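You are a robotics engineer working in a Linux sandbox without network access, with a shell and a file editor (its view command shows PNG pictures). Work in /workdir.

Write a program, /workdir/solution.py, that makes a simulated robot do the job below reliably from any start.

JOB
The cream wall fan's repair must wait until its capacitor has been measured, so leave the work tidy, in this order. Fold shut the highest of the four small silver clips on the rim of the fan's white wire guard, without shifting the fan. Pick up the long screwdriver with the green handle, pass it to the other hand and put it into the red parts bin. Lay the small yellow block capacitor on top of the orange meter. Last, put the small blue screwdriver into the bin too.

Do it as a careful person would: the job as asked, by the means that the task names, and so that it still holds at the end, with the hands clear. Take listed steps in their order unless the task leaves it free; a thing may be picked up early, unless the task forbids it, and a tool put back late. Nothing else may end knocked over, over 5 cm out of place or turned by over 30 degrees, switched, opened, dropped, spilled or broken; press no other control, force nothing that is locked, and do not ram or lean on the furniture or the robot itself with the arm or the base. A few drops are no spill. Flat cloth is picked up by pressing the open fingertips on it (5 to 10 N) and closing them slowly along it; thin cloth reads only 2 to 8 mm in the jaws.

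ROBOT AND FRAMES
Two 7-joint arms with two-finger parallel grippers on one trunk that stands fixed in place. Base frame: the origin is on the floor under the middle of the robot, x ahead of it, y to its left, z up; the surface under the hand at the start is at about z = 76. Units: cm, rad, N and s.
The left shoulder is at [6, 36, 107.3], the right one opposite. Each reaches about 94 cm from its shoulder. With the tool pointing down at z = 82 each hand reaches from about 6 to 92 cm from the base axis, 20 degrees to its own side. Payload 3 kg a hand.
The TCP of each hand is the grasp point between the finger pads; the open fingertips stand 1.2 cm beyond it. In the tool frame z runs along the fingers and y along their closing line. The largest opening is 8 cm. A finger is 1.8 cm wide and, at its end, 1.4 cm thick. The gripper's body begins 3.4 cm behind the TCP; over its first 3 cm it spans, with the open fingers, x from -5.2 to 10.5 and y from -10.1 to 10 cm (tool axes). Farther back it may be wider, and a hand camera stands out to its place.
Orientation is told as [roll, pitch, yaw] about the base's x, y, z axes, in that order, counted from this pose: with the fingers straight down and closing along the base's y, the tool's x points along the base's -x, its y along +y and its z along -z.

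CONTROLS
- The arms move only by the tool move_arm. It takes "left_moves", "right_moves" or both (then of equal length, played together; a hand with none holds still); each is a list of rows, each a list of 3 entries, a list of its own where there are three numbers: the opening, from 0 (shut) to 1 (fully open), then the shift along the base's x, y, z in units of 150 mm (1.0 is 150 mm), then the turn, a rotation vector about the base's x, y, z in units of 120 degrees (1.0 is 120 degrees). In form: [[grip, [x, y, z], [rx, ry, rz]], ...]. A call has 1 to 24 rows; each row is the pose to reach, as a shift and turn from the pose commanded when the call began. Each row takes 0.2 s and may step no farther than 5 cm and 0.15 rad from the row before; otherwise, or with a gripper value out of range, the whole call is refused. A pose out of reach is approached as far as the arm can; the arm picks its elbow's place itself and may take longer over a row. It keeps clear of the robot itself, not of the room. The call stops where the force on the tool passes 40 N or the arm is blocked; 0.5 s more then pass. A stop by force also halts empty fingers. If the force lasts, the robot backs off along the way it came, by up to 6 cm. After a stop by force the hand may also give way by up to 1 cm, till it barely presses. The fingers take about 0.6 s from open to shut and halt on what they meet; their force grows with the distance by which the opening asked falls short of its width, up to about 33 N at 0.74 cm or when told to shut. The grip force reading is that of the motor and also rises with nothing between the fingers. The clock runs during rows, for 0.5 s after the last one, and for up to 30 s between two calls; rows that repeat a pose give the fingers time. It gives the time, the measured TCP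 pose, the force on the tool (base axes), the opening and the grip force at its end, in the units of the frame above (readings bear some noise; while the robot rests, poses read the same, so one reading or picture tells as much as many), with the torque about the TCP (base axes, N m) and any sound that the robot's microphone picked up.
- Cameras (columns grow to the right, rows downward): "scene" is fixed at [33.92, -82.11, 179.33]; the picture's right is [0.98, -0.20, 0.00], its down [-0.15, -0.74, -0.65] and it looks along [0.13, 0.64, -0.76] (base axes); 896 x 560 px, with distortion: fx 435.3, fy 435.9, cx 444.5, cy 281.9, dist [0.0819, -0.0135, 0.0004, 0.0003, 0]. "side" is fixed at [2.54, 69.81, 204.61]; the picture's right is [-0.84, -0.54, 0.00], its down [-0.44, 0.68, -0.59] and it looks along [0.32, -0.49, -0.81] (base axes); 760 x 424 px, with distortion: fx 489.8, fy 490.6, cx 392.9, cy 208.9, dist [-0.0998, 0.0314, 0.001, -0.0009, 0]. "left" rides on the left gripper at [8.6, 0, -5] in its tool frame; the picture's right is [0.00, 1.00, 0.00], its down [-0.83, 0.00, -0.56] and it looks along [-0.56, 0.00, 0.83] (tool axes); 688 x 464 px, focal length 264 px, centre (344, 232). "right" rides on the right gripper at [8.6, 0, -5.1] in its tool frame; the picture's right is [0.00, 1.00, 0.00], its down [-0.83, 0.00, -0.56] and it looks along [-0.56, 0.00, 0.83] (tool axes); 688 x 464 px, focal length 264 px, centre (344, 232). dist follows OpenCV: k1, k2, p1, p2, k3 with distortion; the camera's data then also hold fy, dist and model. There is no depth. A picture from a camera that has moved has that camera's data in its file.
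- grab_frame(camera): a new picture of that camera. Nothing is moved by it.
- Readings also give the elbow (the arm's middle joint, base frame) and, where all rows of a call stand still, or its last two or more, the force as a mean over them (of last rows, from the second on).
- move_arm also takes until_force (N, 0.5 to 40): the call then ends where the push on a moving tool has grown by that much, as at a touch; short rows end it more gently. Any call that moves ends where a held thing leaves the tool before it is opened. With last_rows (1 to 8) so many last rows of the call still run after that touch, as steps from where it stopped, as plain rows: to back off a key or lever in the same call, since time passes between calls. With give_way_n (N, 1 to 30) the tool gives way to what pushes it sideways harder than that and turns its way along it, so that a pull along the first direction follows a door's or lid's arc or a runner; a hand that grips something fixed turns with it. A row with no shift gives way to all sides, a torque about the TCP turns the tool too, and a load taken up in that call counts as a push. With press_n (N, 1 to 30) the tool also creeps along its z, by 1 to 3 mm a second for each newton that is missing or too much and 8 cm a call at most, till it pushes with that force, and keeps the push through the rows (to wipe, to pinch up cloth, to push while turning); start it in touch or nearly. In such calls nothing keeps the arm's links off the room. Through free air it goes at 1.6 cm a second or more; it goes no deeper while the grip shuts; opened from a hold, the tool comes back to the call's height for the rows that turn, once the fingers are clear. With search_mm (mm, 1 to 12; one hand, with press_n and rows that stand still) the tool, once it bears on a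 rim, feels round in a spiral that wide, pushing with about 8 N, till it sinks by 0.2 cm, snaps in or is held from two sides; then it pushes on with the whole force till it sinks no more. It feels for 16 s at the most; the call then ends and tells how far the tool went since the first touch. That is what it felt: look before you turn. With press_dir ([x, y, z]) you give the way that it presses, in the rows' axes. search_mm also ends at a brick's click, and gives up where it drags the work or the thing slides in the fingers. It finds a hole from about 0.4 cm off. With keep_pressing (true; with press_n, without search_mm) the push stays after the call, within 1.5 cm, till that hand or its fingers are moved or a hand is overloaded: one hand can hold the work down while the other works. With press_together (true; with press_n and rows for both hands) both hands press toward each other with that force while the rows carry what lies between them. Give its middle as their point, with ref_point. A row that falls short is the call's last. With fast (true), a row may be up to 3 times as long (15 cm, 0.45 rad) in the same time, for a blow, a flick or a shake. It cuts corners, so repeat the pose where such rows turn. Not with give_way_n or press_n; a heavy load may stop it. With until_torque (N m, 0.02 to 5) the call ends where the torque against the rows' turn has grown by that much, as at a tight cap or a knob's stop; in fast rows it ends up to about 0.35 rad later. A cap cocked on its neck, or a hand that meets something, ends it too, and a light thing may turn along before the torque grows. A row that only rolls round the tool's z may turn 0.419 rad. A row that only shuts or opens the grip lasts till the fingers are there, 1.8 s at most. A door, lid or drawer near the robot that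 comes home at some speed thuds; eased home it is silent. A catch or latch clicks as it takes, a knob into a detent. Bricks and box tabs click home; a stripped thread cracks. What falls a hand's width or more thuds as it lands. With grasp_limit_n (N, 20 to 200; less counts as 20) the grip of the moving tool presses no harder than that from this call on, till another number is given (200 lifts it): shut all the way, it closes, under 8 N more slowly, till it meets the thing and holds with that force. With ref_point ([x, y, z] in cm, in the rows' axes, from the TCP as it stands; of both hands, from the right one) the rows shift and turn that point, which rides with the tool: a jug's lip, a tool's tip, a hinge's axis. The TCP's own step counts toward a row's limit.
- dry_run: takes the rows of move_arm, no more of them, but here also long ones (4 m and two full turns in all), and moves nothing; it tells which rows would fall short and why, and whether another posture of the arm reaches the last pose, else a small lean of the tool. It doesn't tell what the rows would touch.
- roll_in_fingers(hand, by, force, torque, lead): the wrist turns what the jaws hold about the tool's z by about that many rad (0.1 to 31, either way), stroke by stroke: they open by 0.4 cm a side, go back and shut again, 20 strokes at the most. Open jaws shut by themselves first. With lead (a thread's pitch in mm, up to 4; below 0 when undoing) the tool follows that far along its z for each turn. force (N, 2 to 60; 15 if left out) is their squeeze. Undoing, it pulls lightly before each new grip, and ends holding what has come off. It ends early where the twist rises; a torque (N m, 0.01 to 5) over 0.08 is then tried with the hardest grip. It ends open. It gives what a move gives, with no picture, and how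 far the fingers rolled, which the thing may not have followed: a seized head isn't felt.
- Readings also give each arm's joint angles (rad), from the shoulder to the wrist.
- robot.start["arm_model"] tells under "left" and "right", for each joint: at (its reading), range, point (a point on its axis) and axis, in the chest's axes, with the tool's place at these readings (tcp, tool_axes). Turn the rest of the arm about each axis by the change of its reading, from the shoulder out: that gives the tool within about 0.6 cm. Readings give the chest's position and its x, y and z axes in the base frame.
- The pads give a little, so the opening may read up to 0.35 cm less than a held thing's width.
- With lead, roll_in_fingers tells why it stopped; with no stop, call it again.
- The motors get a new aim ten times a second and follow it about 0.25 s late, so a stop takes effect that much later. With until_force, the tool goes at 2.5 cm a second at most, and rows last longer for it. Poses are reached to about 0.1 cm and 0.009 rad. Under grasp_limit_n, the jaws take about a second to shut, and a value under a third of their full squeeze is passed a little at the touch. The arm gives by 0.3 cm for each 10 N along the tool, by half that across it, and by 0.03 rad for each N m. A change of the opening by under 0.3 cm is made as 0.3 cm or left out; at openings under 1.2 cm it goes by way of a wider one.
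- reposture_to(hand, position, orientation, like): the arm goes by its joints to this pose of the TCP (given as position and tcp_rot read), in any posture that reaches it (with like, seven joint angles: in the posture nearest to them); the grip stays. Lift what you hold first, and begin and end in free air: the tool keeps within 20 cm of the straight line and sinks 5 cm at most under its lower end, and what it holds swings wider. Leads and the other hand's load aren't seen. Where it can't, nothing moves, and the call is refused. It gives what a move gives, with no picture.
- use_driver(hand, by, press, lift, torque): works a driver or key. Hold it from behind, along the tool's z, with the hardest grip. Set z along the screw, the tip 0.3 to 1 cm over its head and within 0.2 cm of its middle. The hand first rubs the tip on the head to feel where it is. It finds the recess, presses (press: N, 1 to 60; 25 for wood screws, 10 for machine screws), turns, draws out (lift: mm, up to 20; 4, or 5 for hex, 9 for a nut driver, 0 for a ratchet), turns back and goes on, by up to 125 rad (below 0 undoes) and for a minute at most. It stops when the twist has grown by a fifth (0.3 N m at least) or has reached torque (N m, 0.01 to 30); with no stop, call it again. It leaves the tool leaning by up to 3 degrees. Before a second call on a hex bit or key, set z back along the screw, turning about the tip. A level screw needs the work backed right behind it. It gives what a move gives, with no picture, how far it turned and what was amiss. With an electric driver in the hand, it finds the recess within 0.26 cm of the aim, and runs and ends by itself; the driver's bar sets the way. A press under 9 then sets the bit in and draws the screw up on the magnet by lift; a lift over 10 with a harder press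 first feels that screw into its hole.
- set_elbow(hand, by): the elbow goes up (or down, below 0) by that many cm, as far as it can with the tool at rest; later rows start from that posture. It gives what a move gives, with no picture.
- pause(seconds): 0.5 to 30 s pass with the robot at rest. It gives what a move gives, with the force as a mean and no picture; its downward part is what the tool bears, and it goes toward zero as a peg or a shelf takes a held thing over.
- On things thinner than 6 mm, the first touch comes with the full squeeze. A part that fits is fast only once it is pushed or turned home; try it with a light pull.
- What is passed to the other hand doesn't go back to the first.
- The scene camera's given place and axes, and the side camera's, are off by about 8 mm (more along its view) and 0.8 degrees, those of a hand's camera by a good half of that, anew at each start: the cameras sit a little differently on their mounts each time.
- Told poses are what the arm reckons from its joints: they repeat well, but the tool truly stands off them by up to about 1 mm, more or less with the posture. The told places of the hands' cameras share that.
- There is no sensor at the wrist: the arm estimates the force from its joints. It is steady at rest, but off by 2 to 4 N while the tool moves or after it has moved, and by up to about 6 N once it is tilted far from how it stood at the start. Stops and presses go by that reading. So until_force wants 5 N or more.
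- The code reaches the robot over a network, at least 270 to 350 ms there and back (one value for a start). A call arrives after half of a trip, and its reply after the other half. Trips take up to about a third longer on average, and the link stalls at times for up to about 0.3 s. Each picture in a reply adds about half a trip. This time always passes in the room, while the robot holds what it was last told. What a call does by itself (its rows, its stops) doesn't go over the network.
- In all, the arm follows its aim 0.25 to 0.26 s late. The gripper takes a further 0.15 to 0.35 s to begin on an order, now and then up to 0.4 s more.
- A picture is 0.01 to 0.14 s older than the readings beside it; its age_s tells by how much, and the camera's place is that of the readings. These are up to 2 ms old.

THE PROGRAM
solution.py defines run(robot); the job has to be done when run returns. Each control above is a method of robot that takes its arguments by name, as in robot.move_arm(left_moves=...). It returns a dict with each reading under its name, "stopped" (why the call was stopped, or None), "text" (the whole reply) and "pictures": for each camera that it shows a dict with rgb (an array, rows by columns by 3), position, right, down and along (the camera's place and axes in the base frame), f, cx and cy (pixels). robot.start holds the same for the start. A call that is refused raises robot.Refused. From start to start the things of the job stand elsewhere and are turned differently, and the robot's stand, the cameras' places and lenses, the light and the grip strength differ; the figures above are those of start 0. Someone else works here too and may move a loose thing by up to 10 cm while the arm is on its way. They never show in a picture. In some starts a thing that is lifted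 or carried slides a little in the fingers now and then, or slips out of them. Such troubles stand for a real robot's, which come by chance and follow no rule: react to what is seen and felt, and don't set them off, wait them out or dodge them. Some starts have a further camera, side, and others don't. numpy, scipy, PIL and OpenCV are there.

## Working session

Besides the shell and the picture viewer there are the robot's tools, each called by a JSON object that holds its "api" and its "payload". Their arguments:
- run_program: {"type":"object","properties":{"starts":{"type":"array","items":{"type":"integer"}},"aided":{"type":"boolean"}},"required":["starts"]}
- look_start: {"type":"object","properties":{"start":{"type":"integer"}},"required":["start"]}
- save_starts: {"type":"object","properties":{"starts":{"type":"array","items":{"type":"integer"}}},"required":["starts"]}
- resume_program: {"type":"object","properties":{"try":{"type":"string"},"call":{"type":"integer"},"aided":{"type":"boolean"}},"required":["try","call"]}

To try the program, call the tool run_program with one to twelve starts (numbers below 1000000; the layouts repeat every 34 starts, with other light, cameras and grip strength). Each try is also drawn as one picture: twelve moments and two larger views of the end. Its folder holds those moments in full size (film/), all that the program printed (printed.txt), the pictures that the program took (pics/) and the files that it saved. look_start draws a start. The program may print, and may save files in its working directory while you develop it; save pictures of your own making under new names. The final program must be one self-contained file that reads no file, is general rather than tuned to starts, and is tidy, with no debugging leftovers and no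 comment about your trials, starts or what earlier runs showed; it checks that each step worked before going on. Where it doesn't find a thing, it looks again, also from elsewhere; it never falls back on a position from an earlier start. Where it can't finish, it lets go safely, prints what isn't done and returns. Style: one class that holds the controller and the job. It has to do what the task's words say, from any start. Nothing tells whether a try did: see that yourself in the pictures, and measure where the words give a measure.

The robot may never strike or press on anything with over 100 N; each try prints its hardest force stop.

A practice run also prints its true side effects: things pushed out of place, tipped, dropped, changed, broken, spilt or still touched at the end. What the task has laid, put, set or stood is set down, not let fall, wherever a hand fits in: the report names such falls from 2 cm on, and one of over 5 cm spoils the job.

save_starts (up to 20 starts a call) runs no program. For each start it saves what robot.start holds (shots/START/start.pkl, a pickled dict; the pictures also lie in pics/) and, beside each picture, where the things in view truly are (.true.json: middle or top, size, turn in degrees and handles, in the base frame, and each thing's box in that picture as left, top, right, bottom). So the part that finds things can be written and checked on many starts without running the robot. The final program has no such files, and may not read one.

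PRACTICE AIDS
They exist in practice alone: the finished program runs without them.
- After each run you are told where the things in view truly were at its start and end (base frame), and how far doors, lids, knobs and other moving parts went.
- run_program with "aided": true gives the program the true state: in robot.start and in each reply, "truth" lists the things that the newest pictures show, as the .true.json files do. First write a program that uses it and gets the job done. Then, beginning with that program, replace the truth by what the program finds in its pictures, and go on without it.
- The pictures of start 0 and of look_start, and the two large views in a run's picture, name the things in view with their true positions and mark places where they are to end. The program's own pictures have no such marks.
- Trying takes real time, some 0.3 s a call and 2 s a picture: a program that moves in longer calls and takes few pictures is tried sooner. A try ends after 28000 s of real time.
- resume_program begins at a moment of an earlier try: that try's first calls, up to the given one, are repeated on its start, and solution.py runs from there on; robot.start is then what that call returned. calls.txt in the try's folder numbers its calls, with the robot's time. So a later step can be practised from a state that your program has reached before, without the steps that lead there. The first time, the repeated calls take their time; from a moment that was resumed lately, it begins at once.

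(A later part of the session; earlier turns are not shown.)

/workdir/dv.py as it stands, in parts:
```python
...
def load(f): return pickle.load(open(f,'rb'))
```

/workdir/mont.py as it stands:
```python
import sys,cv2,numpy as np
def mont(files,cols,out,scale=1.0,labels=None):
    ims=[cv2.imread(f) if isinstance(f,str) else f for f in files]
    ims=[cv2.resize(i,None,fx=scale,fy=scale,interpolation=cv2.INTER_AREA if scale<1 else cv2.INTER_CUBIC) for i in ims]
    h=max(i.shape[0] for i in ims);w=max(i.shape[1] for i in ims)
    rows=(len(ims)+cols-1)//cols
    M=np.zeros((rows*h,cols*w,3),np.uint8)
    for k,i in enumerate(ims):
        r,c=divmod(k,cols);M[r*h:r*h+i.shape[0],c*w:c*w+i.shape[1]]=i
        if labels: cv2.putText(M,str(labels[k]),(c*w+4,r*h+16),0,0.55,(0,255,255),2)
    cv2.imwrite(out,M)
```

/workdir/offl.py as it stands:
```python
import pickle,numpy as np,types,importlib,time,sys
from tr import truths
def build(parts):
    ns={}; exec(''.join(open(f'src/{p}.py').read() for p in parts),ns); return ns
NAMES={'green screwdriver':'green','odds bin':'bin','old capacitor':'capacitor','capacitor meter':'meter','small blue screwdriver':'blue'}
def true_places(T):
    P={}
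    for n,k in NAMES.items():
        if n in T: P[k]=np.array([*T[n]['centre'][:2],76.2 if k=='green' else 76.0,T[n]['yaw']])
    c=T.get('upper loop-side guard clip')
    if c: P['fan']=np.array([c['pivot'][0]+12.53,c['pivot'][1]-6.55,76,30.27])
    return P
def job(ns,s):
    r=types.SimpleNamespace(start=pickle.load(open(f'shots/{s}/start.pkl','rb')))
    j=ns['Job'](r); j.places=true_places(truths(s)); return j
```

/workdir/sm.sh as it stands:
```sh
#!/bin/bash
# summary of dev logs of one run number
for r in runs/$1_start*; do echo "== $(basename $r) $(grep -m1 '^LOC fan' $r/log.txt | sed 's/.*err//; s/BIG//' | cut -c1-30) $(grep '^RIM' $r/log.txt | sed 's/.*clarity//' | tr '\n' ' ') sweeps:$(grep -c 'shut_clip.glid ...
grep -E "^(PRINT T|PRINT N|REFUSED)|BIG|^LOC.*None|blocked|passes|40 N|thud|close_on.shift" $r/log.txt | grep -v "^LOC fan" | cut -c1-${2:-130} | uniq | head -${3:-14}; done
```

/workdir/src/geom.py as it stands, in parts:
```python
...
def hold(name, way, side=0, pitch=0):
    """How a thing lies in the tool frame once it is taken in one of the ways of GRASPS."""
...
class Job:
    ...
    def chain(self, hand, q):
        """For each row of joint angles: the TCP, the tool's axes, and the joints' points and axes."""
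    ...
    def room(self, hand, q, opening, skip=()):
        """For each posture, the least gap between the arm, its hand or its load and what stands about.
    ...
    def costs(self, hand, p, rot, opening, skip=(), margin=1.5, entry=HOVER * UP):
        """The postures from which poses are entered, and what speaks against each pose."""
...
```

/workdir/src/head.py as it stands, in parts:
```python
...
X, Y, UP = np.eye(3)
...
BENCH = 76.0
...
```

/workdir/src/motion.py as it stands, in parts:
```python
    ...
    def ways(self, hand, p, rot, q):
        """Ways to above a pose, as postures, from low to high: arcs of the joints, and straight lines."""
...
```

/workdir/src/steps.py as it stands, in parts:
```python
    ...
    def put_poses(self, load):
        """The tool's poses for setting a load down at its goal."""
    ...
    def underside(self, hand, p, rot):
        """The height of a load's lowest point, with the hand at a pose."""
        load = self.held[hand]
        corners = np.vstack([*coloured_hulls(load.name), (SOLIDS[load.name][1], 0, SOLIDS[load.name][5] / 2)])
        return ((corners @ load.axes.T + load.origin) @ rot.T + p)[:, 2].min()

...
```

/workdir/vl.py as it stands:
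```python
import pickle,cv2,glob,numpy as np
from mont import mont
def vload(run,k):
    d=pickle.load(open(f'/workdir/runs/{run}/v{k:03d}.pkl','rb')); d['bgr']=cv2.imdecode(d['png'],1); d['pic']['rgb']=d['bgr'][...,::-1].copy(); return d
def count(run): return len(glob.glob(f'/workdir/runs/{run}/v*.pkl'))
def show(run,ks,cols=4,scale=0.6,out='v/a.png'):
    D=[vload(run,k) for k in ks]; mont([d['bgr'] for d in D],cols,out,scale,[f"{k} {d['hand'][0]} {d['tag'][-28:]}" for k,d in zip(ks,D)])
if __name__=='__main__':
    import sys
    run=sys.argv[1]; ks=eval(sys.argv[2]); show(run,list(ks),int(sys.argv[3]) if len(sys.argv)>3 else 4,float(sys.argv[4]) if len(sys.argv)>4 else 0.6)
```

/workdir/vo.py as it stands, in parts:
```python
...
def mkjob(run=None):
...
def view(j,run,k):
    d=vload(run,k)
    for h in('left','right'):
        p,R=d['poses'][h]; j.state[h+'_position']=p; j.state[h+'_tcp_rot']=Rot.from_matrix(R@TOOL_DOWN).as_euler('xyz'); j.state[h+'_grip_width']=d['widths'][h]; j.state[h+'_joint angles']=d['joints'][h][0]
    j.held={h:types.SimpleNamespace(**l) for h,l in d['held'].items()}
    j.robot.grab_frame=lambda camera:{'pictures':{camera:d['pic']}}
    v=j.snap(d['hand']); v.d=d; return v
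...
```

```bash
cd /workdir; ./sm.sh 028; grep -n "inject A" runs/028_start32/log.txt; sed -n '/inject A/,$p' runs/028_start32/log.txt | cut -c1-210 | head -120
```

```text
== 028_start28  [0.66, -0.24, 0.0, -1.98]  [(  1.31 [-0.03  0.    0.01]  sweeps:4
PRINT Trying to pass the green screwdriver over and put it in the bin: the green left the right hand.
PRINT Trying to pass the green screwdriver over and put it in the bin: the green left the left hand.
PRINT Trying to lay the capacitor on the meter: the capacitor left the left hand.
STILL capacitor score 0.00 apart 11.59 err [-2.3, -7.03, 0.0, -0.8] BIG
PRINT Trying to lay the capacitor on the meter: the capacitor is not between the fingers.
PRINT Trying to put the blue screwdriver in the bin: the blue left the right hand.
== 028_start31  [0.58, -0.59, 0.0, -1.68] [(0  1.03 [-0.08 -0.09  0.16]  sweeps:4
LOC meter None  [(0.34, 55, -31, 347), (0.28, 58, 13, 191), (0.28, 58, 14, 191)]
PRINT Trying to pass the green screwdriver over and put it in the bin: the green left the right hand.
PRINT Trying to pass the green screwdriver over and put it in the bin: the green left the left hand.
PRINT Trying to lay the capacitor on the meter: the capacitor left the left hand.
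PRINT Trying to put the blue screwdriver in the bin: the blue left the right hand.
REFUSED reposture_to right it found no way there; nothing moved [51.856378834493114, -6.813560015121439, 118.61706913716529]
== 028_start32  [0.5, -0.74, 0.0, -1.5]  [(0.  1.24 [-0.12 -0.07  0.18]  sweeps:4
PRINT Trying to pass the green screwdriver over and put it in the bin: the green left the right hand.
PRINT Trying to pass the green screwdriver over and put it in the bin: the green left the left hand.
  334 pick.take.close_on.shift.glide l [47.2, -19.2, 78.2] F[-1, 1, -1] w5.04 q[0.8, 1.0, 0.1, 1.3, 0.0, 1.1, -2.8] 
  338 pick.take.close_on.close_on.shift.glide l [47.2, -19.2, 78.4] F[-1, 1, 0] w5.0 q[0.8, 1.0, 0.1, 1.3, 0.0, 1.1, -2.8] 
PRINT Trying to pass the green screwdriver over and put it in the bin: the green had to be moved into the open first.
STILL bin score 0.89 apart 13.16 err [6.66, 5.0, 0.0, 30.13] BIG
PRINT Trying to pass the green screwdriver over and put it in the bin: the left arm found no way.
REFUSED reposture_to left it found no way there; nothing moved [27.163431116036115, -27.026651669403556, 104.99999999999993]
REFUSED reposture_to left it found no way there; nothing moved [27.917705665831008, -26.453195798802625, 104.79366373823343]
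REFUSED reposture_to left it found no way there; nothing moved [28.30351489950639, -26.172305937689547, 104.78734981931507]
REFUSED reposture_to left it found no way there; nothing moved [28.499182700313185, -26.033182394389577, 104.80831019230297]
REFUSED reposture_to left it found no way there; nothing moved [28.59777777168501, -25.963922124659344, 104.8248026907504]
PRINT Trying to pass the green screwdriver over and put it in the bin: the left arm found no way.
STILL green score -0.06 apart 6.08 err [1.69, -7.56, 0.0, 1.01] BIG
127:PRINT inject A
PRINT inject A
  278 put.put.travel.carry.carry l [47.0, -15.0, 108.0] F[1, 0, -1] w0.43 q[0.8, 0.2, 0.0, 1.9, 0.6, 0.8, -0.9] 
  282 put.put.travel.carry.drop.grip l [47.0, -15.0, 108.0] F[-1, 1, 0] w0.0 q[0.8, 0.2, 0.0, 1.9, 0.6, 0.8, -0.9] 
PRINT Trying to pass the green screwdriver over and put it in the bin: the green left the left hand.
  285 find.look_at.park.travel.swing.swing l [64.1, 38.1, 116.4] F[-1, 1, 0] w0.0 q[0.3, -0.0, -0.4, 1.9, 0.3, 1.1, -1.0] 
  289 find.look_at.park.travel.swing.swing l [30.0, 78.0, 124.1] F[1, 0, -1] w0.0 q[-1.0, -0.2, -0.0, 1.9, 0.0, 1.5, -1.1] 
  293 find.look_at.travel.swing r [49.7, -9.5, 104.4] F[1, 0, 0] w3.94 q[0.4, 0.1, 0.1, 2.0, 0.2, 1.4, 0.4] 
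  296 find.look_at.grip r [49.7, -9.5, 104.4] F[1, 2, 0] w7.94 q[0.4, 0.1, 0.1, 2.0, 0.2, 1.4, 0.4] 
  [pic 30 right find.look_at]
LOC green [48.2, -21.4, 76.0, 293.3] err [0.15, -0.1, 0.0, 0.34] [(1.04, 48, -21, 293), (1.04, 48, -21, 293), (1.04, 48, -21, -67)]
PLAN green shaft left None
PLAN green makeshift left 6.4
  304 pick.take.park.travel.swing r [30.0, -78.0, 124.0] F[0, 1, 0] w7.94 q[-1.1, -0.2, 0.0, 1.9, 0.0, 1.5, -1.1] 
  307 pick.take.travel.swing.swing.swing.swing l [32.2, 65.9, 119.9] F[0, 1, 0] w0.0 q[-0.8, -0.5, -0.0, 2.2, 0.0, 1.4, -1.3] 
  308 pick.take.travel.swing.swing.swing.swing l [34.4, 53.7, 116.0] F[0, 1, 0] w0.0 q[-0.6, -0.7, -0.0, 2.5, 0.0, 1.4, -1.5] 
  310 pick.take.travel.swing.swing.swing.swing l [36.5, 41.6, 111.9] F[-1, 2, 2] w0.0 q[-0.2, -0.7, 0.0, 2.6, 0.0, 1.4, -1.6] 
  312 pick.take.travel.swing.swing.swing.swing l [38.6, 29.4, 107.9] F[0, 2, 1] w0.0 q[0.2, -0.6, -0.0, 2.6, 0.1, 1.3, -1.7] 
  313 pick.take.travel.swing.swing.swing.swing l [40.8, 17.2, 104.0] F[-1, 2, -1] w0.0 q[0.5, -0.3, 0.0, 2.5, 0.1, 1.1, -1.9] 
  315 pick.take.travel.swing.swing.swing.swing l [43.0, 5.0, 99.8] F[-1, 2, 0] w0.0 q[0.6, -0.0, 0.1, 2.3, 0.1, 1.1, -2.2] 
  317 pick.take.travel.swing.swing.swing.swing l [45.2, -7.1, 95.9] F[-1, 1, -1] w0.0 q[0.8, 0.3, 0.1, 1.9, 0.1, 1.1, -2.5] 
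  318 pick.take.travel.swing.swing.swing.swing l [47.3, -19.2, 91.9] F[-1, 1, 0] w0.0 q[0.8, 0.8, 0.1, 1.3, 0.0, 1.3, -2.8] 
  [pic 31 left pick.take]
LOC green [48.0, -21.3, 76.0, 293.1] err [0.01, 0.0, 0.0, 0.11] [(0.98, 48, -21, 293), (0.78, 44, -12, 473)]
  321 pick.take.grip l [47.4, -19.2, 91.9] F[-1, 1, 0] w4.97 q[0.8, 0.8, 0.1, 1.3, 0.0, 1.3, -2.8] 
  326 pick.take.glide l [47.1, -19.2, 81.8] F[-1, 0, 1] w4.97 q[0.8, 0.9, 0.1, 1.3, 0.0, 1.2, -2.8] 
  329 pick.take.glide l [47.2, -19.1, 77.9] F[0, 0, 0] w4.97 q[0.8, 1.0, 0.1, 1.3, 0.0, 1.1, -2.8] 
  [pic 32 left pick.take.still_there]
STILL green score 0.96 apart 0.27 err [0.01, 0.0, 0.0, 0.11]
  331 pick.take.close_on.grip l [47.1, -19.1, 77.9] F[-1, 0, 1] w2.34 q[0.8, 1.0, 0.1, 1.3, 0.0, 1.1, -2.8] 
  333 pick.take.close_on.grip l [47.1, -19.1, 77.9] F[-1, 0, 1] w5.04 q[0.8, 1.0, 0.1, 1.3, 0.0, 1.1, -2.8] 
  334 pick.take.close_on.shift.glide l [47.2, -19.2, 78.2] F[-1, 1, -1] w5.04 q[0.8, 1.0, 0.1, 1.3, 0.0, 1.1, -2.8] 
  336 pick.take.close_on.close_on.grip l [47.2, -19.1, 78.2] F[-1, 1, -1] w2.3 q[0.8, 1.0, 0.1, 1.3, 0.0, 1.1, -2.8] 
  337 pick.take.close_on.close_on.grip l [47.2, -19.1, 78.2] F[-2, 1, -1] w5.0 q[0.8, 1.0, 0.1, 1.3, 0.0, 1.1, -2.8] 
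  338 pick.take.close_on.close_on.shift.glide l [47.2, -19.2, 78.4] F[-1, 1, 0] w5.0 q[0.8, 1.0, 0.1, 1.3, 0.0, 1.1, -2.8] 
  341 pick.take.close_on.close_on.close_on.grip l [47.2, -19.2, 78.4] F[-1, 1, 0] w2.29 q[0.8, 1.0, 0.1, 1.3, 0.0, 1.1, -2.8] 
  343 pick.take.shift.glide l [47.2, -19.1, 84.4] F[0, 1, -3] w2.29 q[0.8, 0.9, 0.1, 1.3, -0.0, 1.2, -2.8] 
  348 pick.set_aside.travel.shift.glide l [47.2, -19.2, 96.0] F[-2, 0, -1] w2.29 q[0.8, 0.7, 0.1, 1.3, 0.0, 1.4, -2.8] 
  353 pick.set_aside.travel.carry.carry l [44.8, 13.0, 96.0] F[0, 0, -1] w2.3 q[0.5, -0.1, -0.1, 2.5, 0.4, 0.8, -1.9] 
  355 pick.set_aside.travel.glide l [44.9, 13.1, 85.8] F[-1, 0, 0] w2.3 q[0.6, 0.1, -0.1, 2.5, 0.5, 0.5, -2.1] 
  359 pick.set_aside.lower.glide l [44.8, 13.0, 78.7] F[-1, 0, 0] w2.3 q[0.6, 0.4, -0.0, 2.5, 0.7, 0.4, -2.3] 
  361 pick.set_aside.lower.glide l [44.9, 13.0, 78.4] F[0, 0, 0] w2.3 q[0.6, 0.4, -0.0, 2.5, 0.7, 0.4, -2.3] stopped in row 4 (left hand): the force on the tool changed by as much
  362 pick.set_aside.lower.shift.glide l [44.9, 13.0, 78.5] F[0, 1, -1] w2.3 q[0.6, 0.4, -0.0, 2.5, 0.7, 0.4, -2.3] 
  364 pick.set_aside.release.grip l [44.9, 13.0, 78.5] F[0, 1, 0] w3.91 q[0.6, 0.4, -0.0, 2.5, 0.7, 0.4, -2.3] 
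  366 pick.set_aside.release.shift.glide l [44.9, 12.9, 82.7] F[-1, 2, -1] w3.91 q[0.6, 0.2, -0.1, 2.5, 0.6, 0.5, -2.2] 
  368 pick.set_aside.release.shift.glide l [44.9, 13.0, 92.4] F[-2, 0, 0] w3.91 q[0.6, -0.0, -0.1, 2.5, 0.4, 0.7, -1.9] 
PRINT Trying to pass the green screwdriver over and put it in the bin: the green had to be moved into the open first.
  371 find.look_at.travel.swing l [40.8, 5.7, 104.3] F[-1, 0, 0] w3.91 q[0.8, -0.2, 0.0, 2.3, -0.4, 1.1, -1.1] 
  373 find.look_at.grip l [40.8, 5.8, 104.3] F[-1, 0, 0] w7.99 q[0.8, -0.2, 0.0, 2.3, -0.4, 1.1, -1.1] 
  [pic 33 left find.look_at]
LOC green [46.6, 15.1, 76.0, 54.7] err [0.08, -0.06, 0.0, -0.26] [(1.02, 47, 15, 55), (0.82, 41, 7, 235)]
PLAN green shaft left 0.1
  378 pick.take.travel.swing l [50.9, 21.1, 91.6] F[-1, -1, 0] w7.99 q[0.2, 0.2, 0.0, 2.3, 0.6, 1.1, 0.7] 
  [pic 34 left pick.take]
LOC green [46.5, 15.2, 76.0, 55.0] err [0.04, -0.04, 0.0, -0.04] [(0.99, 47, 15, 55), (0.75, 41, 7, 235)]
  380 pick.take.grip l [50.9, 21.1, 91.7] F[-1, -1, 0] w4.0 q[0.2, 0.2, 0.0, 2.3, 0.6, 1.1, 0.7] 
  385 pick.take.glide l [50.7, 21.2, 81.7] F[-1, 1, 1] w4.0 q[0.1, 0.4, 0.0, 2.3, 0.7, 0.9, 0.6] 
  388 pick.take.glide l [50.8, 21.2, 77.7] F[-1, 0, 0] w4.0 q[0.1, 0.5, 0.0, 2.2, 0.7, 0.8, 0.5] 
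  [pic 35 left pick.take.still_there]
STILL green score 1.01 apart 0.13 err [0.04, -0.04, 0.0, -0.04]
  390 pick.take.close_on.grip l [50.8, 21.2, 77.7] F[-1, 0, 0] w0.43 q[0.1, 0.5, 0.0, 2.2, 0.7, 0.8, 0.5] 
  393 pick.take.shift.glide l [50.8, 21.3, 83.8] F[-1, -1, -2] w0.43 q[0.1, 0.3, 0.0, 2.3, 0.7, 0.9, 0.6] 
  396 put.put.travel.shift.glide l [50.8, 21.2, 105.0] F[-2, -1, -1] w0.43 q[0.1, -0.1, -0.0, 2.2, 0.5, 1.3, 0.9] 
  402 put.put.travel.carry.carry l [37.4, 2.3, 105.0] F[-1, 1, 0] w0.43 q[0.5, -0.2, 0.2, 2.3, 0.3, 1.2, -0.7] 
  407 put.put.travel.carry.carry l [24.4, -16.3, 104.9] F[-1, 2, -1] w0.43 q[0.8, 0.0, 0.5, 2.1, -0.0, 1.0, -2.2] 
  409 put.put.travel.glide l [24.4, -16.3, 102.1] F[-2, 1, 0] w0.43 q[0.8, 0.1, 0.5, 2.1, -0.1, 0.9, -2.2] 
  [pic 36 left put.put.check_load.check_load]
LOAD True [-0.2  0.  -0.1] 0 [0.1 0.  0.1]
  [pic 37 left put.put.still_there]
STILL bin score 0.89 apart 13.16 err [6.66, 5.0, 0.0, 30.13] BIG
  415 put.put.find.look_at.travel.shift.glide l [24.5, -16.3, 125.9] F[-1, 0, -1] w0.43 q[0.7, -0.0, 0.5, 1.6, -0.0, 1.6, -2.2] 
  418 put.put.find.look_at.travel.carry.carry l [23.9, -11.7, 126.0] F[-1, 0, -1] w0.43 q[0.8, -0.4, 0.3, 2.1, 0.1, 1.1, -3.1] 
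  420 put.put.find.look_at.travel.glide l [24.0, -11.6, 114.4] F[-2, 1, 0] w0.43 q[0.8, -0.4, 0.4, 2.3, 0.1, 0.8, -3.1] 
  [pic 38 left put.put.find.look_at]
LOC bin [23.0, -22.9, 76.0, 44.5] err [-0.15, -0.03, 0.0, 0.53] [(0.71, 23, -23, 45), (0.68, 22, -22, 585), (0.68, 22, -22, 225)]
  428 put.put.find.look_at.travel.carry.carry l [25.3, -14.5, 114.4] F[-3, 1, -1] w0.43 q[0.5, -0.2, 0.6, 2.1, 0.3, 1.0, -0.9] 
  434 put.put.find.look_at.travel.carry.carry l [26.5, -17.5, 114.3] F[-2, 6, -1] w0.47 q[0.4, 0.0, 0.7, 1.9, 0.3, 1.2, 1.4] 
  435 put.put.find.look_at.travel.carry.carry l [26.6, -17.8, 114.2] F[-4, 6, 0] w0.67 q[0.4, 0.0, 0.7, 1.9, 0.3, 1.2, 1.5] 
  437 put.put.find.look_at.travel.carry.carry.swing l [26.6, -17.7, 114.2] F[-3, 4, 0] w0.61 q[0.8, 0.0, 0.3, 1.9, 0.4, 1.3, 1.5] 
  [pic 39 left put.put.find.look_at]
LOC bin [23.2, -23.0, 76.0, 404.2] err [0.02, -0.07, 0.0, 0.17] [(0.77, 23, -23, 404), (0.77, 23, -23, 404), (0.77, 23, -23, 404)]
PRINT Trying to pass the green screwdriver over and put it in the bin: the left arm found no way.
PRINT Trying to pass the green screwdriver over and put it in the bin: the left arm found no way.
  451 set_aside.travel.carry.carry l [48.0, 3.5, 90.4] F[-3, -1, -1] w0.43 q[0.6, 0.4, 0.2, 2.0, -0.4, 1.2, -0.2] 
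  453 set_aside.travel.carry.carry l [52.0, 7.8, 85.8] F[-2, 0, -2] w0.43 q[0.5, 0.5, 0.2, 2.0, -0.6, 1.2, -0.5] 
  457 set_aside.lower.glide l [52.0, 7.8, 78.5] F[-2, 1, 1] w0.43 q[0.5, 0.6, 0.2, 1.9, -0.6, 1.1, -0.5] 
  460 set_aside.lower.glide l [52.0, 7.8, 77.5] F[-2, 1, 0] w0.43 q[0.5, 0.7, 0.1, 1.9, -0.6, 1.1, -0.5] stopped in row 10 (left hand): the force on the tool changed by as muc
  461 set_aside.lower.shift.glide l [52.0, 7.8, 77.6] F[-1, 1, -1] w0.43 q[0.5, 0.7, 0.1, 1.9, -0.6, 1.0, -0.5] 
  462 set_aside.release.grip l [52.0, 7.8, 77.6] F[-1, 1, 0] w2.03 q[0.5, 0.7, 0.1, 1.9, -0.6, 1.0, -0.5] 
  464 set_aside.release.shift.glide l [52.0, 7.8, 81.8] F[-2, 0, -3] w2.03 q[0.5, 0.6, 0.2, 2.0, -0.6, 1.1, -0.5] 
  466 set_aside.release.shift.glide l [52.0, 7.9, 91.6] F[-1, 0, -1] w2.03 q[0.5, 0.4, 0.2, 2.0, -0.5, 1.2, -0.6] 
  468 find.look_at.travel.swing l [55.3, 13.8, 104.4] F[-2, 1, -2] w2.03 q[0.5, 0.2, 0.0, 1.9, -0.2, 1.4, -0.5] 
  470 find.look_at.grip l [55.3, 13.8, 104.4] F[-2, 0, 0] w7.99 q[0.5, 0.2, 0.0, 1.9, -0.2, 1.4, -0.5] 
  [pic 40 left find.look_at]
LOC green [52.0, 15.1, 76.0, -90.3] err [0.03, -0.14, 0.0, -0.26] [(1.01, 52, 15, -90), (0.79, 52, 25, 90)]
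PLAN green shaft left 0.0
  473 pick.take.travel.swing l [52.1, 7.7, 91.7] F[-1, 0, 0] w7.99 q[0.7, 0.4, 0.0, 2.0, -0.5, 1.2, -0.6] 
  [pic 41 left pick.take]
LOC green [52.0, 15.1, 76.0, -90.5] err [-0.01, -0.14, 0.0, -0.46] [(1.04, 52, 15, -90), (0.79, 52, 25, 90)]
  476 pick.take.grip l [52.1, 7.7, 91.7] F[0, 0, 0] w4.0 q[0.7, 0.4, 0.0, 2.0, -0.5, 1.2, -0.6] 
  480 pick.take.glide l [51.9, 7.6, 81.6] F[-2, 0, 1] w4.0 q[0.7, 0.6, 0.0, 2.0, -0.5, 1.1, -0.5] 
  483 pick.take.glide l [52.0, 7.7, 77.8] F[-2, 0, 1] w4.0 q[0.7, 0.7, -0.0, 1.9, -0.5, 1.0, -0.5] 
  [pic 42 left pick.take.still_there]
STILL green score 1.04 apart 0.06 err [-0.01, -0.14, 0.0, -0.46]
  486 pick.take.close_on.grip l [51.9, 7.7, 77.8] F[-2, 0, 1] w0.43 q[0.7, 0.7, -0.0, 1.9, -0.5, 1.0, -0.5] 
  488 pick.take.shift.glide l [51.9, 7.8, 83.7] F[0, 0, -2] w0.43 q[0.7, 0.5, 0.0, 2.0, -0.5, 1.1, -0.6] 
PRINT Trying to pass the green screwdriver over and put it in the bin: the left arm found no way.
  492 set_aside.travel.carry.carry l [52.1, 7.6, 85.7] F[-2, 0, -2] w0.43 q[0.7, 0.5, 0.0, 2.0, -0.5, 1.1, -0.6] 
  496 set_aside.lower.glide l [52.0, 7.7, 78.5] F[-1, 0, 0] w0.43 q[0.7, 0.6, 0.0, 1.9, -0.5, 1.0, -0.5] 
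  499 set_aside.lower.glide l [52.0, 7.6, 77.5] F[-1, 0, 2] w0.43 q[0.7, 0.7, 0.0, 1.9, -0.5, 1.0, -0.5] stopped in row 10 (left hand): the force on the tool changed by as muc
  500 set_aside.lower.shift.glide l [52.0, 7.6, 77.6] F[-2, 0, 1] w0.43 q[0.7, 0.7, 0.0, 1.9, -0.5, 1.0, -0.5] 
  501 set_aside.release.grip l [52.0, 7.6, 77.6] F[-1, 0, 0] w2.03 q[0.7, 0.7, 0.0, 1.9, -0.5, 1.0, -0.5] 
  503 set_aside.release.shift.glide l [52.0, 7.6, 81.8] F[-2, 0, -2] w2.03 q[0.7, 0.6, 0.0, 2.0, -0.5, 1.1, -0.5] 
  505 set_aside.release.shift.glide l [52.0, 7.7, 91.6] F[-1, 0, -1] w2.03 q[0.7, 0.4, 0.0, 2.0, -0.5, 1.2, -0.6] 
  507 find.look_at.travel.swing l [55.1, 13.7, 104.3] F[-1, 0, -1] w2.03 q[0.5, 0.2, -0.0, 1.9, -0.2, 1.4, -0.5] 
  509 find.look_at.grip l [55.1, 13.8, 104.3] F[-1, 0, 0] w7.97 q[0.5, 0.2, -0.0, 1.9, -0.2, 1.4, -0.5] 
  [pic 43 left find.look_at]
LOC green [52.0, 15.0, 76.0, -90.1] err [0.03, -0.12, 0.0, -0.06] [(1.01, 52, 15, -90), (0.8, 52, 25, 90)]
PLAN green shaft left 0.0
  512 pick.take.travel.swing l [52.1, 7.6, 91.7] F[0, 0, 0] w7.97 q[0.7, 0.4, 0.0, 1.9, -0.5, 1.2, -0.6] 
  [pic 44 left pick.take]
```

```bash
cd /workdir; python3 - <<'E'
from vl import *
run='028_start32'
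for k in range(26,38):
    d=vload(run,k); t=d['truth'].get('bin'); print(k,d['tag'],t and (np.round(t['centre'],1),t['yaw']),d['places'].get('bin').round(1))
E
python3 vl.py 028_start32 "[30,31,32,33]" 2 0.8
```

```text
26 pick.take.still_there (array([ 30. , -17.8,  82.2]), 73.0) [ 29.9 -17.9  76.  434.1]
27 hand_over.check_load.check_load (array([ 30. , -17.8,  82.2]), 73.0) [ 29.9 -17.9  76.  434.1]
28 hand_over.check_load.check_load (array([ 30. , -17.8,  82.2]), 73.0) [ 29.9 -17.9  76.  434.1]
29 hand_over.check_load.check_load (array([ 30. , -17.8,  82.2]), 73.0) [ 29.9 -17.9  76.  434.1]
30 find.look_at (array([ 30. , -17.8,  82.2]), 73.0) [ 29.9 -17.9  76.  434.1]
31 pick.take (array([ 30. , -17.8,  82.2]), 73.0) [ 29.9 -17.9  76.  434.1]
32 pick.take.still_there (array([ 30. , -17.8,  82.2]), 73.0) [ 29.9 -17.9  76.  434.1]
33 find.look_at (array([ 23.2, -22.9,  82.2]), 44.0) [ 29.9 -17.9  76.  434.1]
34 pick.take (array([ 23.2, -22.9,  82.2]), 44.0) [ 29.9 -17.9  76.  434.1]
35 pick.take.still_there (array([ 23.2, -22.9,  82.2]), 44.0) [ 29.9 -17.9  76.  434.1]
36 put.put.check_load.check_load (array([ 23.2, -22.9,  82.2]), 44.0) [ 29.9 -17.9  76.  434.1]
37 put.put.still_there (array([ 23.2, -22.9,  82.2]), 44.0) [ 29.9 -17.9  76.  434.1]
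```

View /workdir/v/a.png

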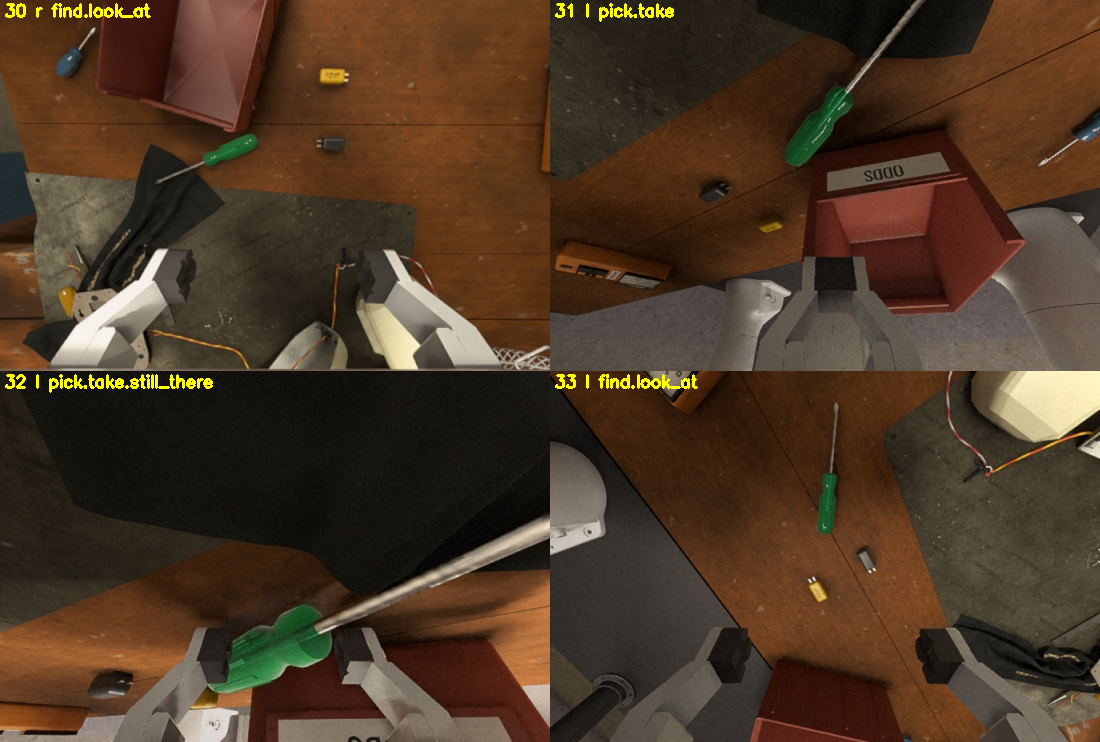

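```bash
cd /workdir; cat > t31.py <<'E'
from vo import *
run='028_start32'
j=mkjob(run); v=view(j,run,42); d=v.d; j.places=dict(d['places']); j.opening={'left':0,'right':8}
del j.places['green']; j.passed=True
l=hold('green','shaft'); j.held={'left':l}
print({k:p.round(1) for k,p in j.places.items()})
opts=j.put_poses(l)
rise=(BENCH+12.5+3.3-j.underside('left',opts[0].p,opts[0].rot))*UP
for o in opts:
    q,c=j.costs('left',o.p[None],o.rot[None],2,skip=['bin','bench','green'],margin=2,entry=rise)
    print(o.p.round(1),q.round(2),c,rise, j.room('left',q,2,['bin','bench']))
    if np.isfinite(c[0]):
        for way in list(j.ways('left',o.p+rise,o.rot,q[0]))[::3]:
            print('   ',j.chain('left',way[-1:])[0].round(0),j.room('left',way[1:-1],0).round(0))
E
python3 t31.py; sed -n '/pic 44/,$p' runs/028_start32/log.txt | cut -c1-200 | grep -v "^  \[pic" | tail -42
```

```text
{'fan': array([86.5, 20.8, 76. , 30.4]), 'bin': array([ 23.2, -23. ,  76. , 404.2]), 'meter': array([ 39.9,  39.2,  76. , 101.4]), 'capacitor': array([35. , -1. , 76. , 90.1]), 'blue': array([ 31.7, -39.1,  76. , 494. ]), 'spare': array([45.1, -0.4, 76. , 94.5])}
[ 19.3 -18.9  85.7] [[ 1.32  0.1   0.01  2.08 -0.    0.96 -2.61]] [0.40947475] [ 0.          0.         16.25525204] [-3.07805824]
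    [[ 19. -19. 102.]] [ 7.  7.  7.  8.  8.  8.  8.  8.  7.  8.  8.  6.  3.  0. -2.]
    [[ 19. -19. 102.]] [ 8.  9.  9.  9.  9.  9.  9.  9.  8.  8.  8.  6.  3. -0. -2.]
    [[ 19. -19. 102.]] [12. 14. 14. 13. 13. 14. 13. 12. 11. 11.  9.  6.  3.  0. -2.]
    [[ 19. -19. 102.]] [13. 15. 13. 12. 12. 13. 14. 12. 11. 11.  9.  5.  2. -0. -2.]
    [[ 19. -19. 102.]] [17. 18. 17. 17. 16. 16. 17. 16. 15. 12.  9.  6.  3.  1. -2.]
    [[ 19. -19. 105.]] [17. 17. 16. 16. 16. 16. 16. 15. 13. 12.  9.  6.  3.  1. -1.]
    [[ 19. -19. 111.]] [18. 18. 19. 19. 20. 19. 17. 16. 15. 12.  9.  6.  3.  0. -2.]
    [[ 19. -19. 114.]] [18. 18. 18. 19. 19. 18. 16. 14. 13. 12.  9.  6.  3.  0. -2.]
    [[ 19. -19. 120.]] [22. 21. 21. 21. 20. 18. 17. 16. 15. 12.  9.  6.  3.  1. -2.]
    [[ 19. -19. 123.]] [23. 22. 21. 20. 19. 17. 15. 14. 13. 11.  9.  6.  3. -0. -2.]
    [[ 19. -19. 129.]] [26. 25. 23. 21. 20. 19. 18. 17. 16. 12.  9.  6.  3.  1. -1.]
    [[ 19. -19. 132.]] [27. 25. 23. 21. 20. 18. 17. 15. 14. 13.  9.  6.  3.  0. -2.]
[ 27.2 -27.   85.7] [[ 1.25  0.4   0.    1.66 -0.    1.09  0.45]] [4.26219398] [ 0.          0.         16.25525204] [-2.07512203]
    [[ 27. -27. 102.]] [ 7.  7.  8.  8.  8.  9.  7.  6.  7.  8.  7.  5.  2.  1. -1.]
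    [[ 27. -27. 102.]] [ 8.  9.  9. 10. 10. 10.  8.  7.  7.  8.  8.  5.  3.  1. -0.]
    [[ 27. -27. 102.]] [12. 14. 15. 15. 14. 12. 11. 10. 11. 10.  8.  5.  3.  1. -1.]
    [[ 27. -27. 102.]] [13. 14. 16. 16. 15. 14. 12. 11. 11. 11.  9.  6.  3.  2. -0.]
    [[ 27. -27. 102.]] [17. 19. 21. 20. 18. 17. 16. 15. 13. 10.  8.  5.  3.  1. -1.]
    [[ 27. -27. 105.]] [16. 18. 20. 22. 21. 19. 17. 15. 13. 11.  9.  7.  5.  3.  1.]
    [[ 27. -27. 111.]] [19. 21. 23. 21. 19. 18. 16. 14. 12. 10.  8.  5.  3.  1. -1.]
    [[ 27. -27. 114.]] [20. 21. 23. 22. 20. 18. 16. 15. 13. 11.  9.  7.  4.  2.  0.]
    [[ 27. -27. 120.]] [24. 25. 23. 21. 19. 17. 15. 14. 12. 10.  8.  5.  3.  1. -1.]
    [[ 27. -27. 123.]] [25. 25. 23. 21. 19. 18. 16. 14. 12. 11.  9.  7.  4.  2. -0.]
    [[ 27. -27. 129.]] [26. 24. 23. 21. 19. 18. 16. 15. 13. 10.  8.  6.  3.  1. -1.]
  556 set_aside.release.shift.glide l [52.0, 7.7, 81.8] F[-1, -1, -2] w2.03 q[0.7, 0.6, 0.0, 1.9, -0.5, 1.1, -0.5] 
  558 set_aside.release.shift.glide l [51.9, 7.6, 91.6] F[-1, -1, -2] w2.03 q[0.7, 0.4, 0.0, 2.0, -0.5, 1.2, -0.6] 
  560 find.look_at.travel.swing l [55.2, 13.8, 104.3] F[-2, 0, -2] w2.03 q[0.5, 0.2, -0.0, 1.9, -0.2, 1.4, -0.5] 
  562 find.look_at.grip l [55.2, 13.8, 104.3] F[-1, 1, -1] w7.96 q[0.5, 0.2, -0.0, 1.9, -0.2, 1.4, -0.5] 
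LOC green [52.0, 15.1, 76.0, -90.2] err [-0.01, -0.13, 0.0, -0.15] [(1.01, 52, 15, -90), (0.81, 52, 25, 90)]
PLAN green shaft left 0.0
  565 pick.take.travel.swing l [52.0, 7.7, 91.7] F[-1, 0, -1] w7.96 q[0.7, 0.4, 0.0, 2.0, -0.5, 1.2, -0.6] 
LOC green [52.0, 15.0, 76.0, -90.0] err [-0.01, -0.16, 0.0, 0.01] [(1.04, 52, 15, -90), (0.79, 52, 25, 90)]
  568 pick.take.grip l [52.0, 7.7, 91.7] F[-1, 0, -1] w3.96 q[0.7, 0.4, 0.0, 2.0, -0.5, 1.2, -0.6] 
  572 pick.take.glide l [52.0, 7.6, 81.7] F[-1, -1, 1] w3.96 q[0.7, 0.6, 0.0, 2.0, -0.5, 1.1, -0.5] 
  575 pick.take.glide l [52.0, 7.7, 77.7] F[-2, 0, 2] w3.96 q[0.7, 0.7, -0.0, 1.9, -0.5, 1.0, -0.5] 
STILL green score -0.06 apart 6.08 err [1.69, -7.56, 0.0, 1.01] BIG
  578 pick.take.glide l [52.0, 7.7, 91.6] F[-1, -1, -1] w3.96 q[0.7, 0.4, 0.0, 2.0, -0.5, 1.2, -0.6] 
PRINT Trying to pass the green screwdriver over and put it in the bin: the green is not between the fingers.
  580 find.look_at.travel.swing l [55.2, 13.8, 104.3] F[-1, -1, 0] w3.96 q[0.5, 0.2, -0.0, 1.9, -0.2, 1.4, -0.5] 
  581 find.look_at.grip l [55.2, 13.8, 104.3] F[-1, -1, -1] w7.96 q[0.5, 0.2, -0.0, 1.9, -0.2, 1.4, -0.5] 
LOC green [50.4, 22.4, 76.0, -90.8] err [0.05, -0.2, 0.0, 0.22] [(1.04, 50, 22, -91), (1.03, 50, 22, 269), (1.03, 50, 22, 269)]
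PLAN green shaft left 0.0
  586 pick.take.travel.swing l [50.3, 15.0, 91.7] F[0, 0, 1] w7.96 q[0.6, 0.2, 0.0, 2.2, -0.5, 1.1, -0.7] 
LOC green [50.3, 22.4, 76.0, -91.2] err [0.0, -0.16, 0.0, -0.22] [(1.06, 50, 22, -91), (0.78, 50, 32, 89)]
  588 pick.take.grip l [50.3, 15.0, 91.7] F[0, 0, 1] w3.96 q[0.6, 0.2, 0.0, 2.2, -0.5, 1.1, -0.7] 
  593 pick.take.glide l [50.1, 15.0, 81.6] F[-2, 0, 0] w3.96 q[0.6, 0.4, -0.0, 2.2, -0.6, 0.9, -0.5] 
  596 pick.take.glide l [50.1, 15.1, 77.8] F[0, 0, 1] w3.96 q[0.6, 0.5, -0.0, 2.2, -0.6, 0.9, -0.5] 
STILL green score 1.05 apart 0.03 err [0.0, -0.16, 0.0, -0.22]
  598 pick.take.close_on.grip l [50.1, 15.1, 77.8] F[-1, 0, 1] w0.43 q[0.6, 0.5, -0.0, 2.2, -0.6, 0.9, -0.5] 
  600 pick.take.shift.glide l [50.2, 15.1, 83.8] F[-2, 0, -2] w0.43 q[0.6, 0.4, 0.0, 2.2, -0.6, 1.0, -0.6] 
PRINT Trying to pass the green screwdriver over and put it in the bin: the left arm found no way.
STEP lay the load down
  605 set_aside.travel.carry.carry l [51.9, 7.6, 85.7] F[-2, 2, -1] w0.43 q[0.6, 0.5, 0.1, 2.0, -0.5, 1.1, -0.6] 
  609 set_aside.lower.glide l [52.1, 7.6, 78.6] F[-1, -1, 0] w0.43 q[0.6, 0.6, 0.0, 1.9, -0.6, 1.0, -0.5] 
  612 set_aside.lower.glide l [52.0, 7.6, 77.5] F[-1, 1, 0] w0.43 q[0.6, 0.7, 0.0, 1.9, -0.6, 1.0, -0.5] stopped in row 10 (left hand): the force on the tool changed by as muc
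  613 set_aside.lower.shift.glide l [52.0, 7.7, 77.6] F[0, 0, 1] w0.43 q[0.6, 0.7, 0.0, 1.9, -0.6, 1.0, -0.5] 
  615 set_aside.release.grip l [52.0, 7.7, 77.6] F[-1, 0, 0] w2.03 q[0.6, 0.7, 0.0, 1.9, -0.6, 1.0, -0.5] 
  617 set_aside.release.shift.glide l [52.0, 7.7, 81.7] F[-1, 0, -2] w2.03 q[0.6, 0.6, 0.1, 1.9, -0.5, 1.1, -0.5] 
  619 set_aside.release.shift.glide l [52.0, 7.7, 91.5] F[-1, 0, -1] w2.03 q[0.6, 0.4, 0.1, 2.0, -0.5, 1.2, -0.6] 
STEP take the hands clear
STEP take the hands clear
  621 park.travel.swing.swing.swing l [46.5, 25.2, 99.6] F[-1, -2, 0] w2.03 q[0.4, -0.1, -0.0, 2.4, -0.3, 1.2, -0.6] 
  623 park.travel.swing.swing.swing l [41.0, 42.8, 107.8] F[-1, 0, -1] w2.03 q[-0.1, -0.5, 0.0, 2.5, -0.2, 1.3, -0.7] 
  624 park.travel.swing.swing.swing l [35.5, 60.5, 115.9] F[0, -1, 0] w2.03 q[-0.7, -0.5, 0.0, 2.3, -0.1, 1.4, -1.0] 
  626 park.travel.swing.swing.swing l [30.0, 78.0, 124.0] F[0, 0, -1] w2.03 q[-1.1, -0.2, 0.0, 1.9, 0.0, 1.5, -1.0] 
PRINT Not done: pass the green screwdriver over and put it in the bin; lay the capacitor on the meter; put the blue screwdriver in the bin.
```

```bash
cd /workdir; ls shots | tr '\n' ' '; python3 - <<'E'
import json,glob,numpy as np
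for s in range(34):
    T={}
    for f in glob.glob(f'shots/{s}/pics/*.true.json'):
        d=json.load(open(f)); d=d if isinstance(d,list) else d.get('things',d)
        for t in d: T[t['name']]=t
    g=lambda n:(n in T) and (*np.round(T[n]['centre'][:2]).astype(int).tolist(),int(T[n]['yaw']))
    print(s,'bin',g('odds bin'),'meter',g('capacitor meter'),'blue',g('small blue screwdriver'),'green',g('green screwdriver'))
E
```

```text
0 1 10 11 12 13 14 15 16 17 18 19 2 20 21 22 23 24 25 26 27 28 29 3 30 31 32 33 4 5 6 7 8 9 0 bin (36, -24, -90) meter (30, 23, -54) blue (47, -54, 56) green (83, -30, 11)
1 bin (44, -10, -17) meter (40, 25, -52) blue (34, -40, -24) green (88, -15, 11)
2 bin (39, -18, -74) meter (33, 34, 14) blue (47, -38, 105) green (88, -15, 11)
3 bin (39, -17, 27) meter (32, 15, 108) blue (44, -37, 4) green (83, -20, 11)
4 bin (30, -20, -5) meter (29, 10, -9) blue (47, -20, 15) green (83, -20, 11)
5 bin (43, -18, 27) meter (45, 22, 156) blue (37, -40, -90) green (93, -20, 11)
6 bin (43, -8, 177) meter (47, 22, 146) blue (37, -39, 29) green (93, -20, 11)
7 bin (32, -18, 101) meter (42, 31, 64) blue (38, -45, 143) green (78, -20, 11)
8 bin (46, -2, 8) meter (41, 37, 68) blue (40, -33, 21) green (93, -10, 11)
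9 bin (37, -32, 14) meter (49, 20, -17) blue (54, -22, 59) green (88, -25, 11)
10 bin (32, -22, -10) meter (37, 17, 14) blue (49, -34, 87) green (83, -25, 11)
11 bin (34, -2, 107) meter (41, 29, 161) blue (44, -35, 54) green (83, -20, 11)
12 bin (39, -14, -85) meter (45, 30, -60) blue (44, -38, 85) green (83, -20, 11)
13 bin (45, -13, -157) meter (46, 38, 44) blue (36, -40, -88) green (93, -20, 11)
14 bin (44, -17, -89) meter (45, 43, 29) blue (33, -36, 90) green (88, -15, 11)
15 bin (43, -21, -5) meter (31, 29, 38) blue (30, -25, -62) green (83, -20, 11)
16 bin (30, 0, -179) meter (44, 38, 111) blue (42, -19, 44) green (83, -15, 11)
17 bin (33, -16, -154) meter (42, 28, 178) blue (44, -39, 42) green (83, -25, 11)
18 bin (35, -20, -178) meter (36, 27, 90) blue (33, -43, -84) green (83, -30, 11)
19 bin (37, -15, 0) meter (40, 10, 0) blue (36, -35, 43) green (83, -20, 11)
20 bin (39, -4, 177) meter (38, 41, 158) blue (40, -40, -96) green (83, -20, 11)
21 bin (40, -23, 92) meter (36, 19, 18) blue (33, -48, -119) green (88, -25, 11)
22 bin (43, -18, 122) meter (46, 37, -3) blue (32, -41, -158) green (88, -20, 11)
23 bin (40, -8, -159) meter (42, 32, 21) blue (48, -32, -83) green (88, -20, 11)
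24 bin (36, -14, -24) meter (43, 31, 49) blue (30, -40, 171) green (83, -15, 11)
25 bin (40, -18, -23) meter (53, 42, -84) blue (38, -42, -160) green (88, -20, 11)
26 bin (36, -12, -78) meter (36, 20, 42) blue (41, -39, -8) green (83, -20, 11)
27 bin (34, -21, 122) meter (33, 23, -32) blue (46, -40, 59) green (83, -20, 11)
28 bin (50, -8, 166) meter (51, 44, -120) blue (40, -34, 70) green (93, -10, 11)
29 bin (54, -18, -91) meter (48, 28, -16) blue (46, -38, 98) green (98, -15, 11)
30 bin (34, -16, 17) meter (38, 20, -143) blue (43, -38, -69) green (83, -25, 11)
31 bin (32, -14, 3) meter (28, 43, 177) blue (43, -38, 56) green (78, -15, 11)
32 bin (30, -18, 73) meter (40, 39, 102) blue (32, -39, 134) green (78, -25, 11)
33 bin (46, -6, 166) meter (64, 27, -166) blue (40, -28, 90) green (98, -15, 11)
```

```bash
cd /workdir; for r in runs/0[12][0-9]_start*; do [ -f $r/log.txt ] && grep -H -E "^STILL.*BIG|not where" $r/log.txt | head -3 | cut -c6-130; done | grep -v "^02[678]" | head -40
```

```text
012_start15/log.txt:STILL bin score 0.78 apart 0.76 err [-0.07, -0.75, 0.0, 0.4] BIG
012_start15/log.txt:STILL capacitor score 0.86 apart 7.08 err [-6.73, -3.49, 0.0, 1.13] BIG
013_start16/log.txt:STILL blue score -0.05 apart 7.23 err [-1.94, 5.24, 0.0, 5.18] BIG
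013_start18/log.txt:STILL blue score 0.80 apart 2.44 err [-0.09, 0.61, 0.0, 1.03] BIG
013_start18/log.txt:STILL blue score 0.79 apart 2.48 err [-0.08, 0.61, 0.0, 1.29] BIG
013_start18/log.txt:STILL blue score 0.80 apart 2.29 err [-0.1, 0.62, 0.0, 0.93] BIG
013_start29/log.txt:STILL capacitor score 0.00 apart 9.14 err [-7.7, -2.58, 0.0, 4.49] BIG
013_start30/log.txt:STILL blue score -0.08 apart 8.30 err [-3.67, -7.32, 0.0, -5.01] BIG
023_start18/log.txt:STILL blue score 0.84 apart 2.18 err [-0.11, 0.65, 0.0, 0.55] BIG
023_start33/log.txt:STILL bin score 0.79 apart 0.94 err [-0.06, -0.65, 0.0, 1.22] BIG
025_start11/log.txt:STILL capacitor score 0.00 apart 10.80 err [-4.45, -2.27, 0.1, -7.08] BIG
025_start13/log.txt:STILL bin score 0.79 apart 1.08 err [0.42, -0.71, 0.0, -1.26] BIG
025_start20/log.txt:STILL blue score -0.08 apart 10.47 err [2.69, -5.66, 0.8, 1.8] BIG
```

```bash
cd /workdir; python3 - <<'E'
from vl import *
import glob,os
for r in sorted(glob.glob('runs/0[12]*_start*')):
    run=os.path.basename(r); n=count(run)
    if not n: continue
    last={}
    out=[]
    for k in range(n):
        try: d=pickle.load(open(f'{r}/v{k:03d}.pkl','rb'))
        except Exception: continue
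        for nm in('bin','meter'):
            t=d.get('truth',{}).get(nm)
            if t:
                c=np.array([*t['centre'][:2],t['yaw']])
                if nm in last and np.abs(c-last[nm])[:2].max()>1: out.append((nm,k,d['tag'],(c-last[nm]).round(1).tolist()))
                last[nm]=c
    if out: print(run,out)
E
```

```text
026_start26 [('meter', 29, 'pick.still_there', [0.6, 7.4, 1.0])]
028_start32 [('bin', 33, 'find.look_at', [-6.8, -5.1, -29.0])]
```

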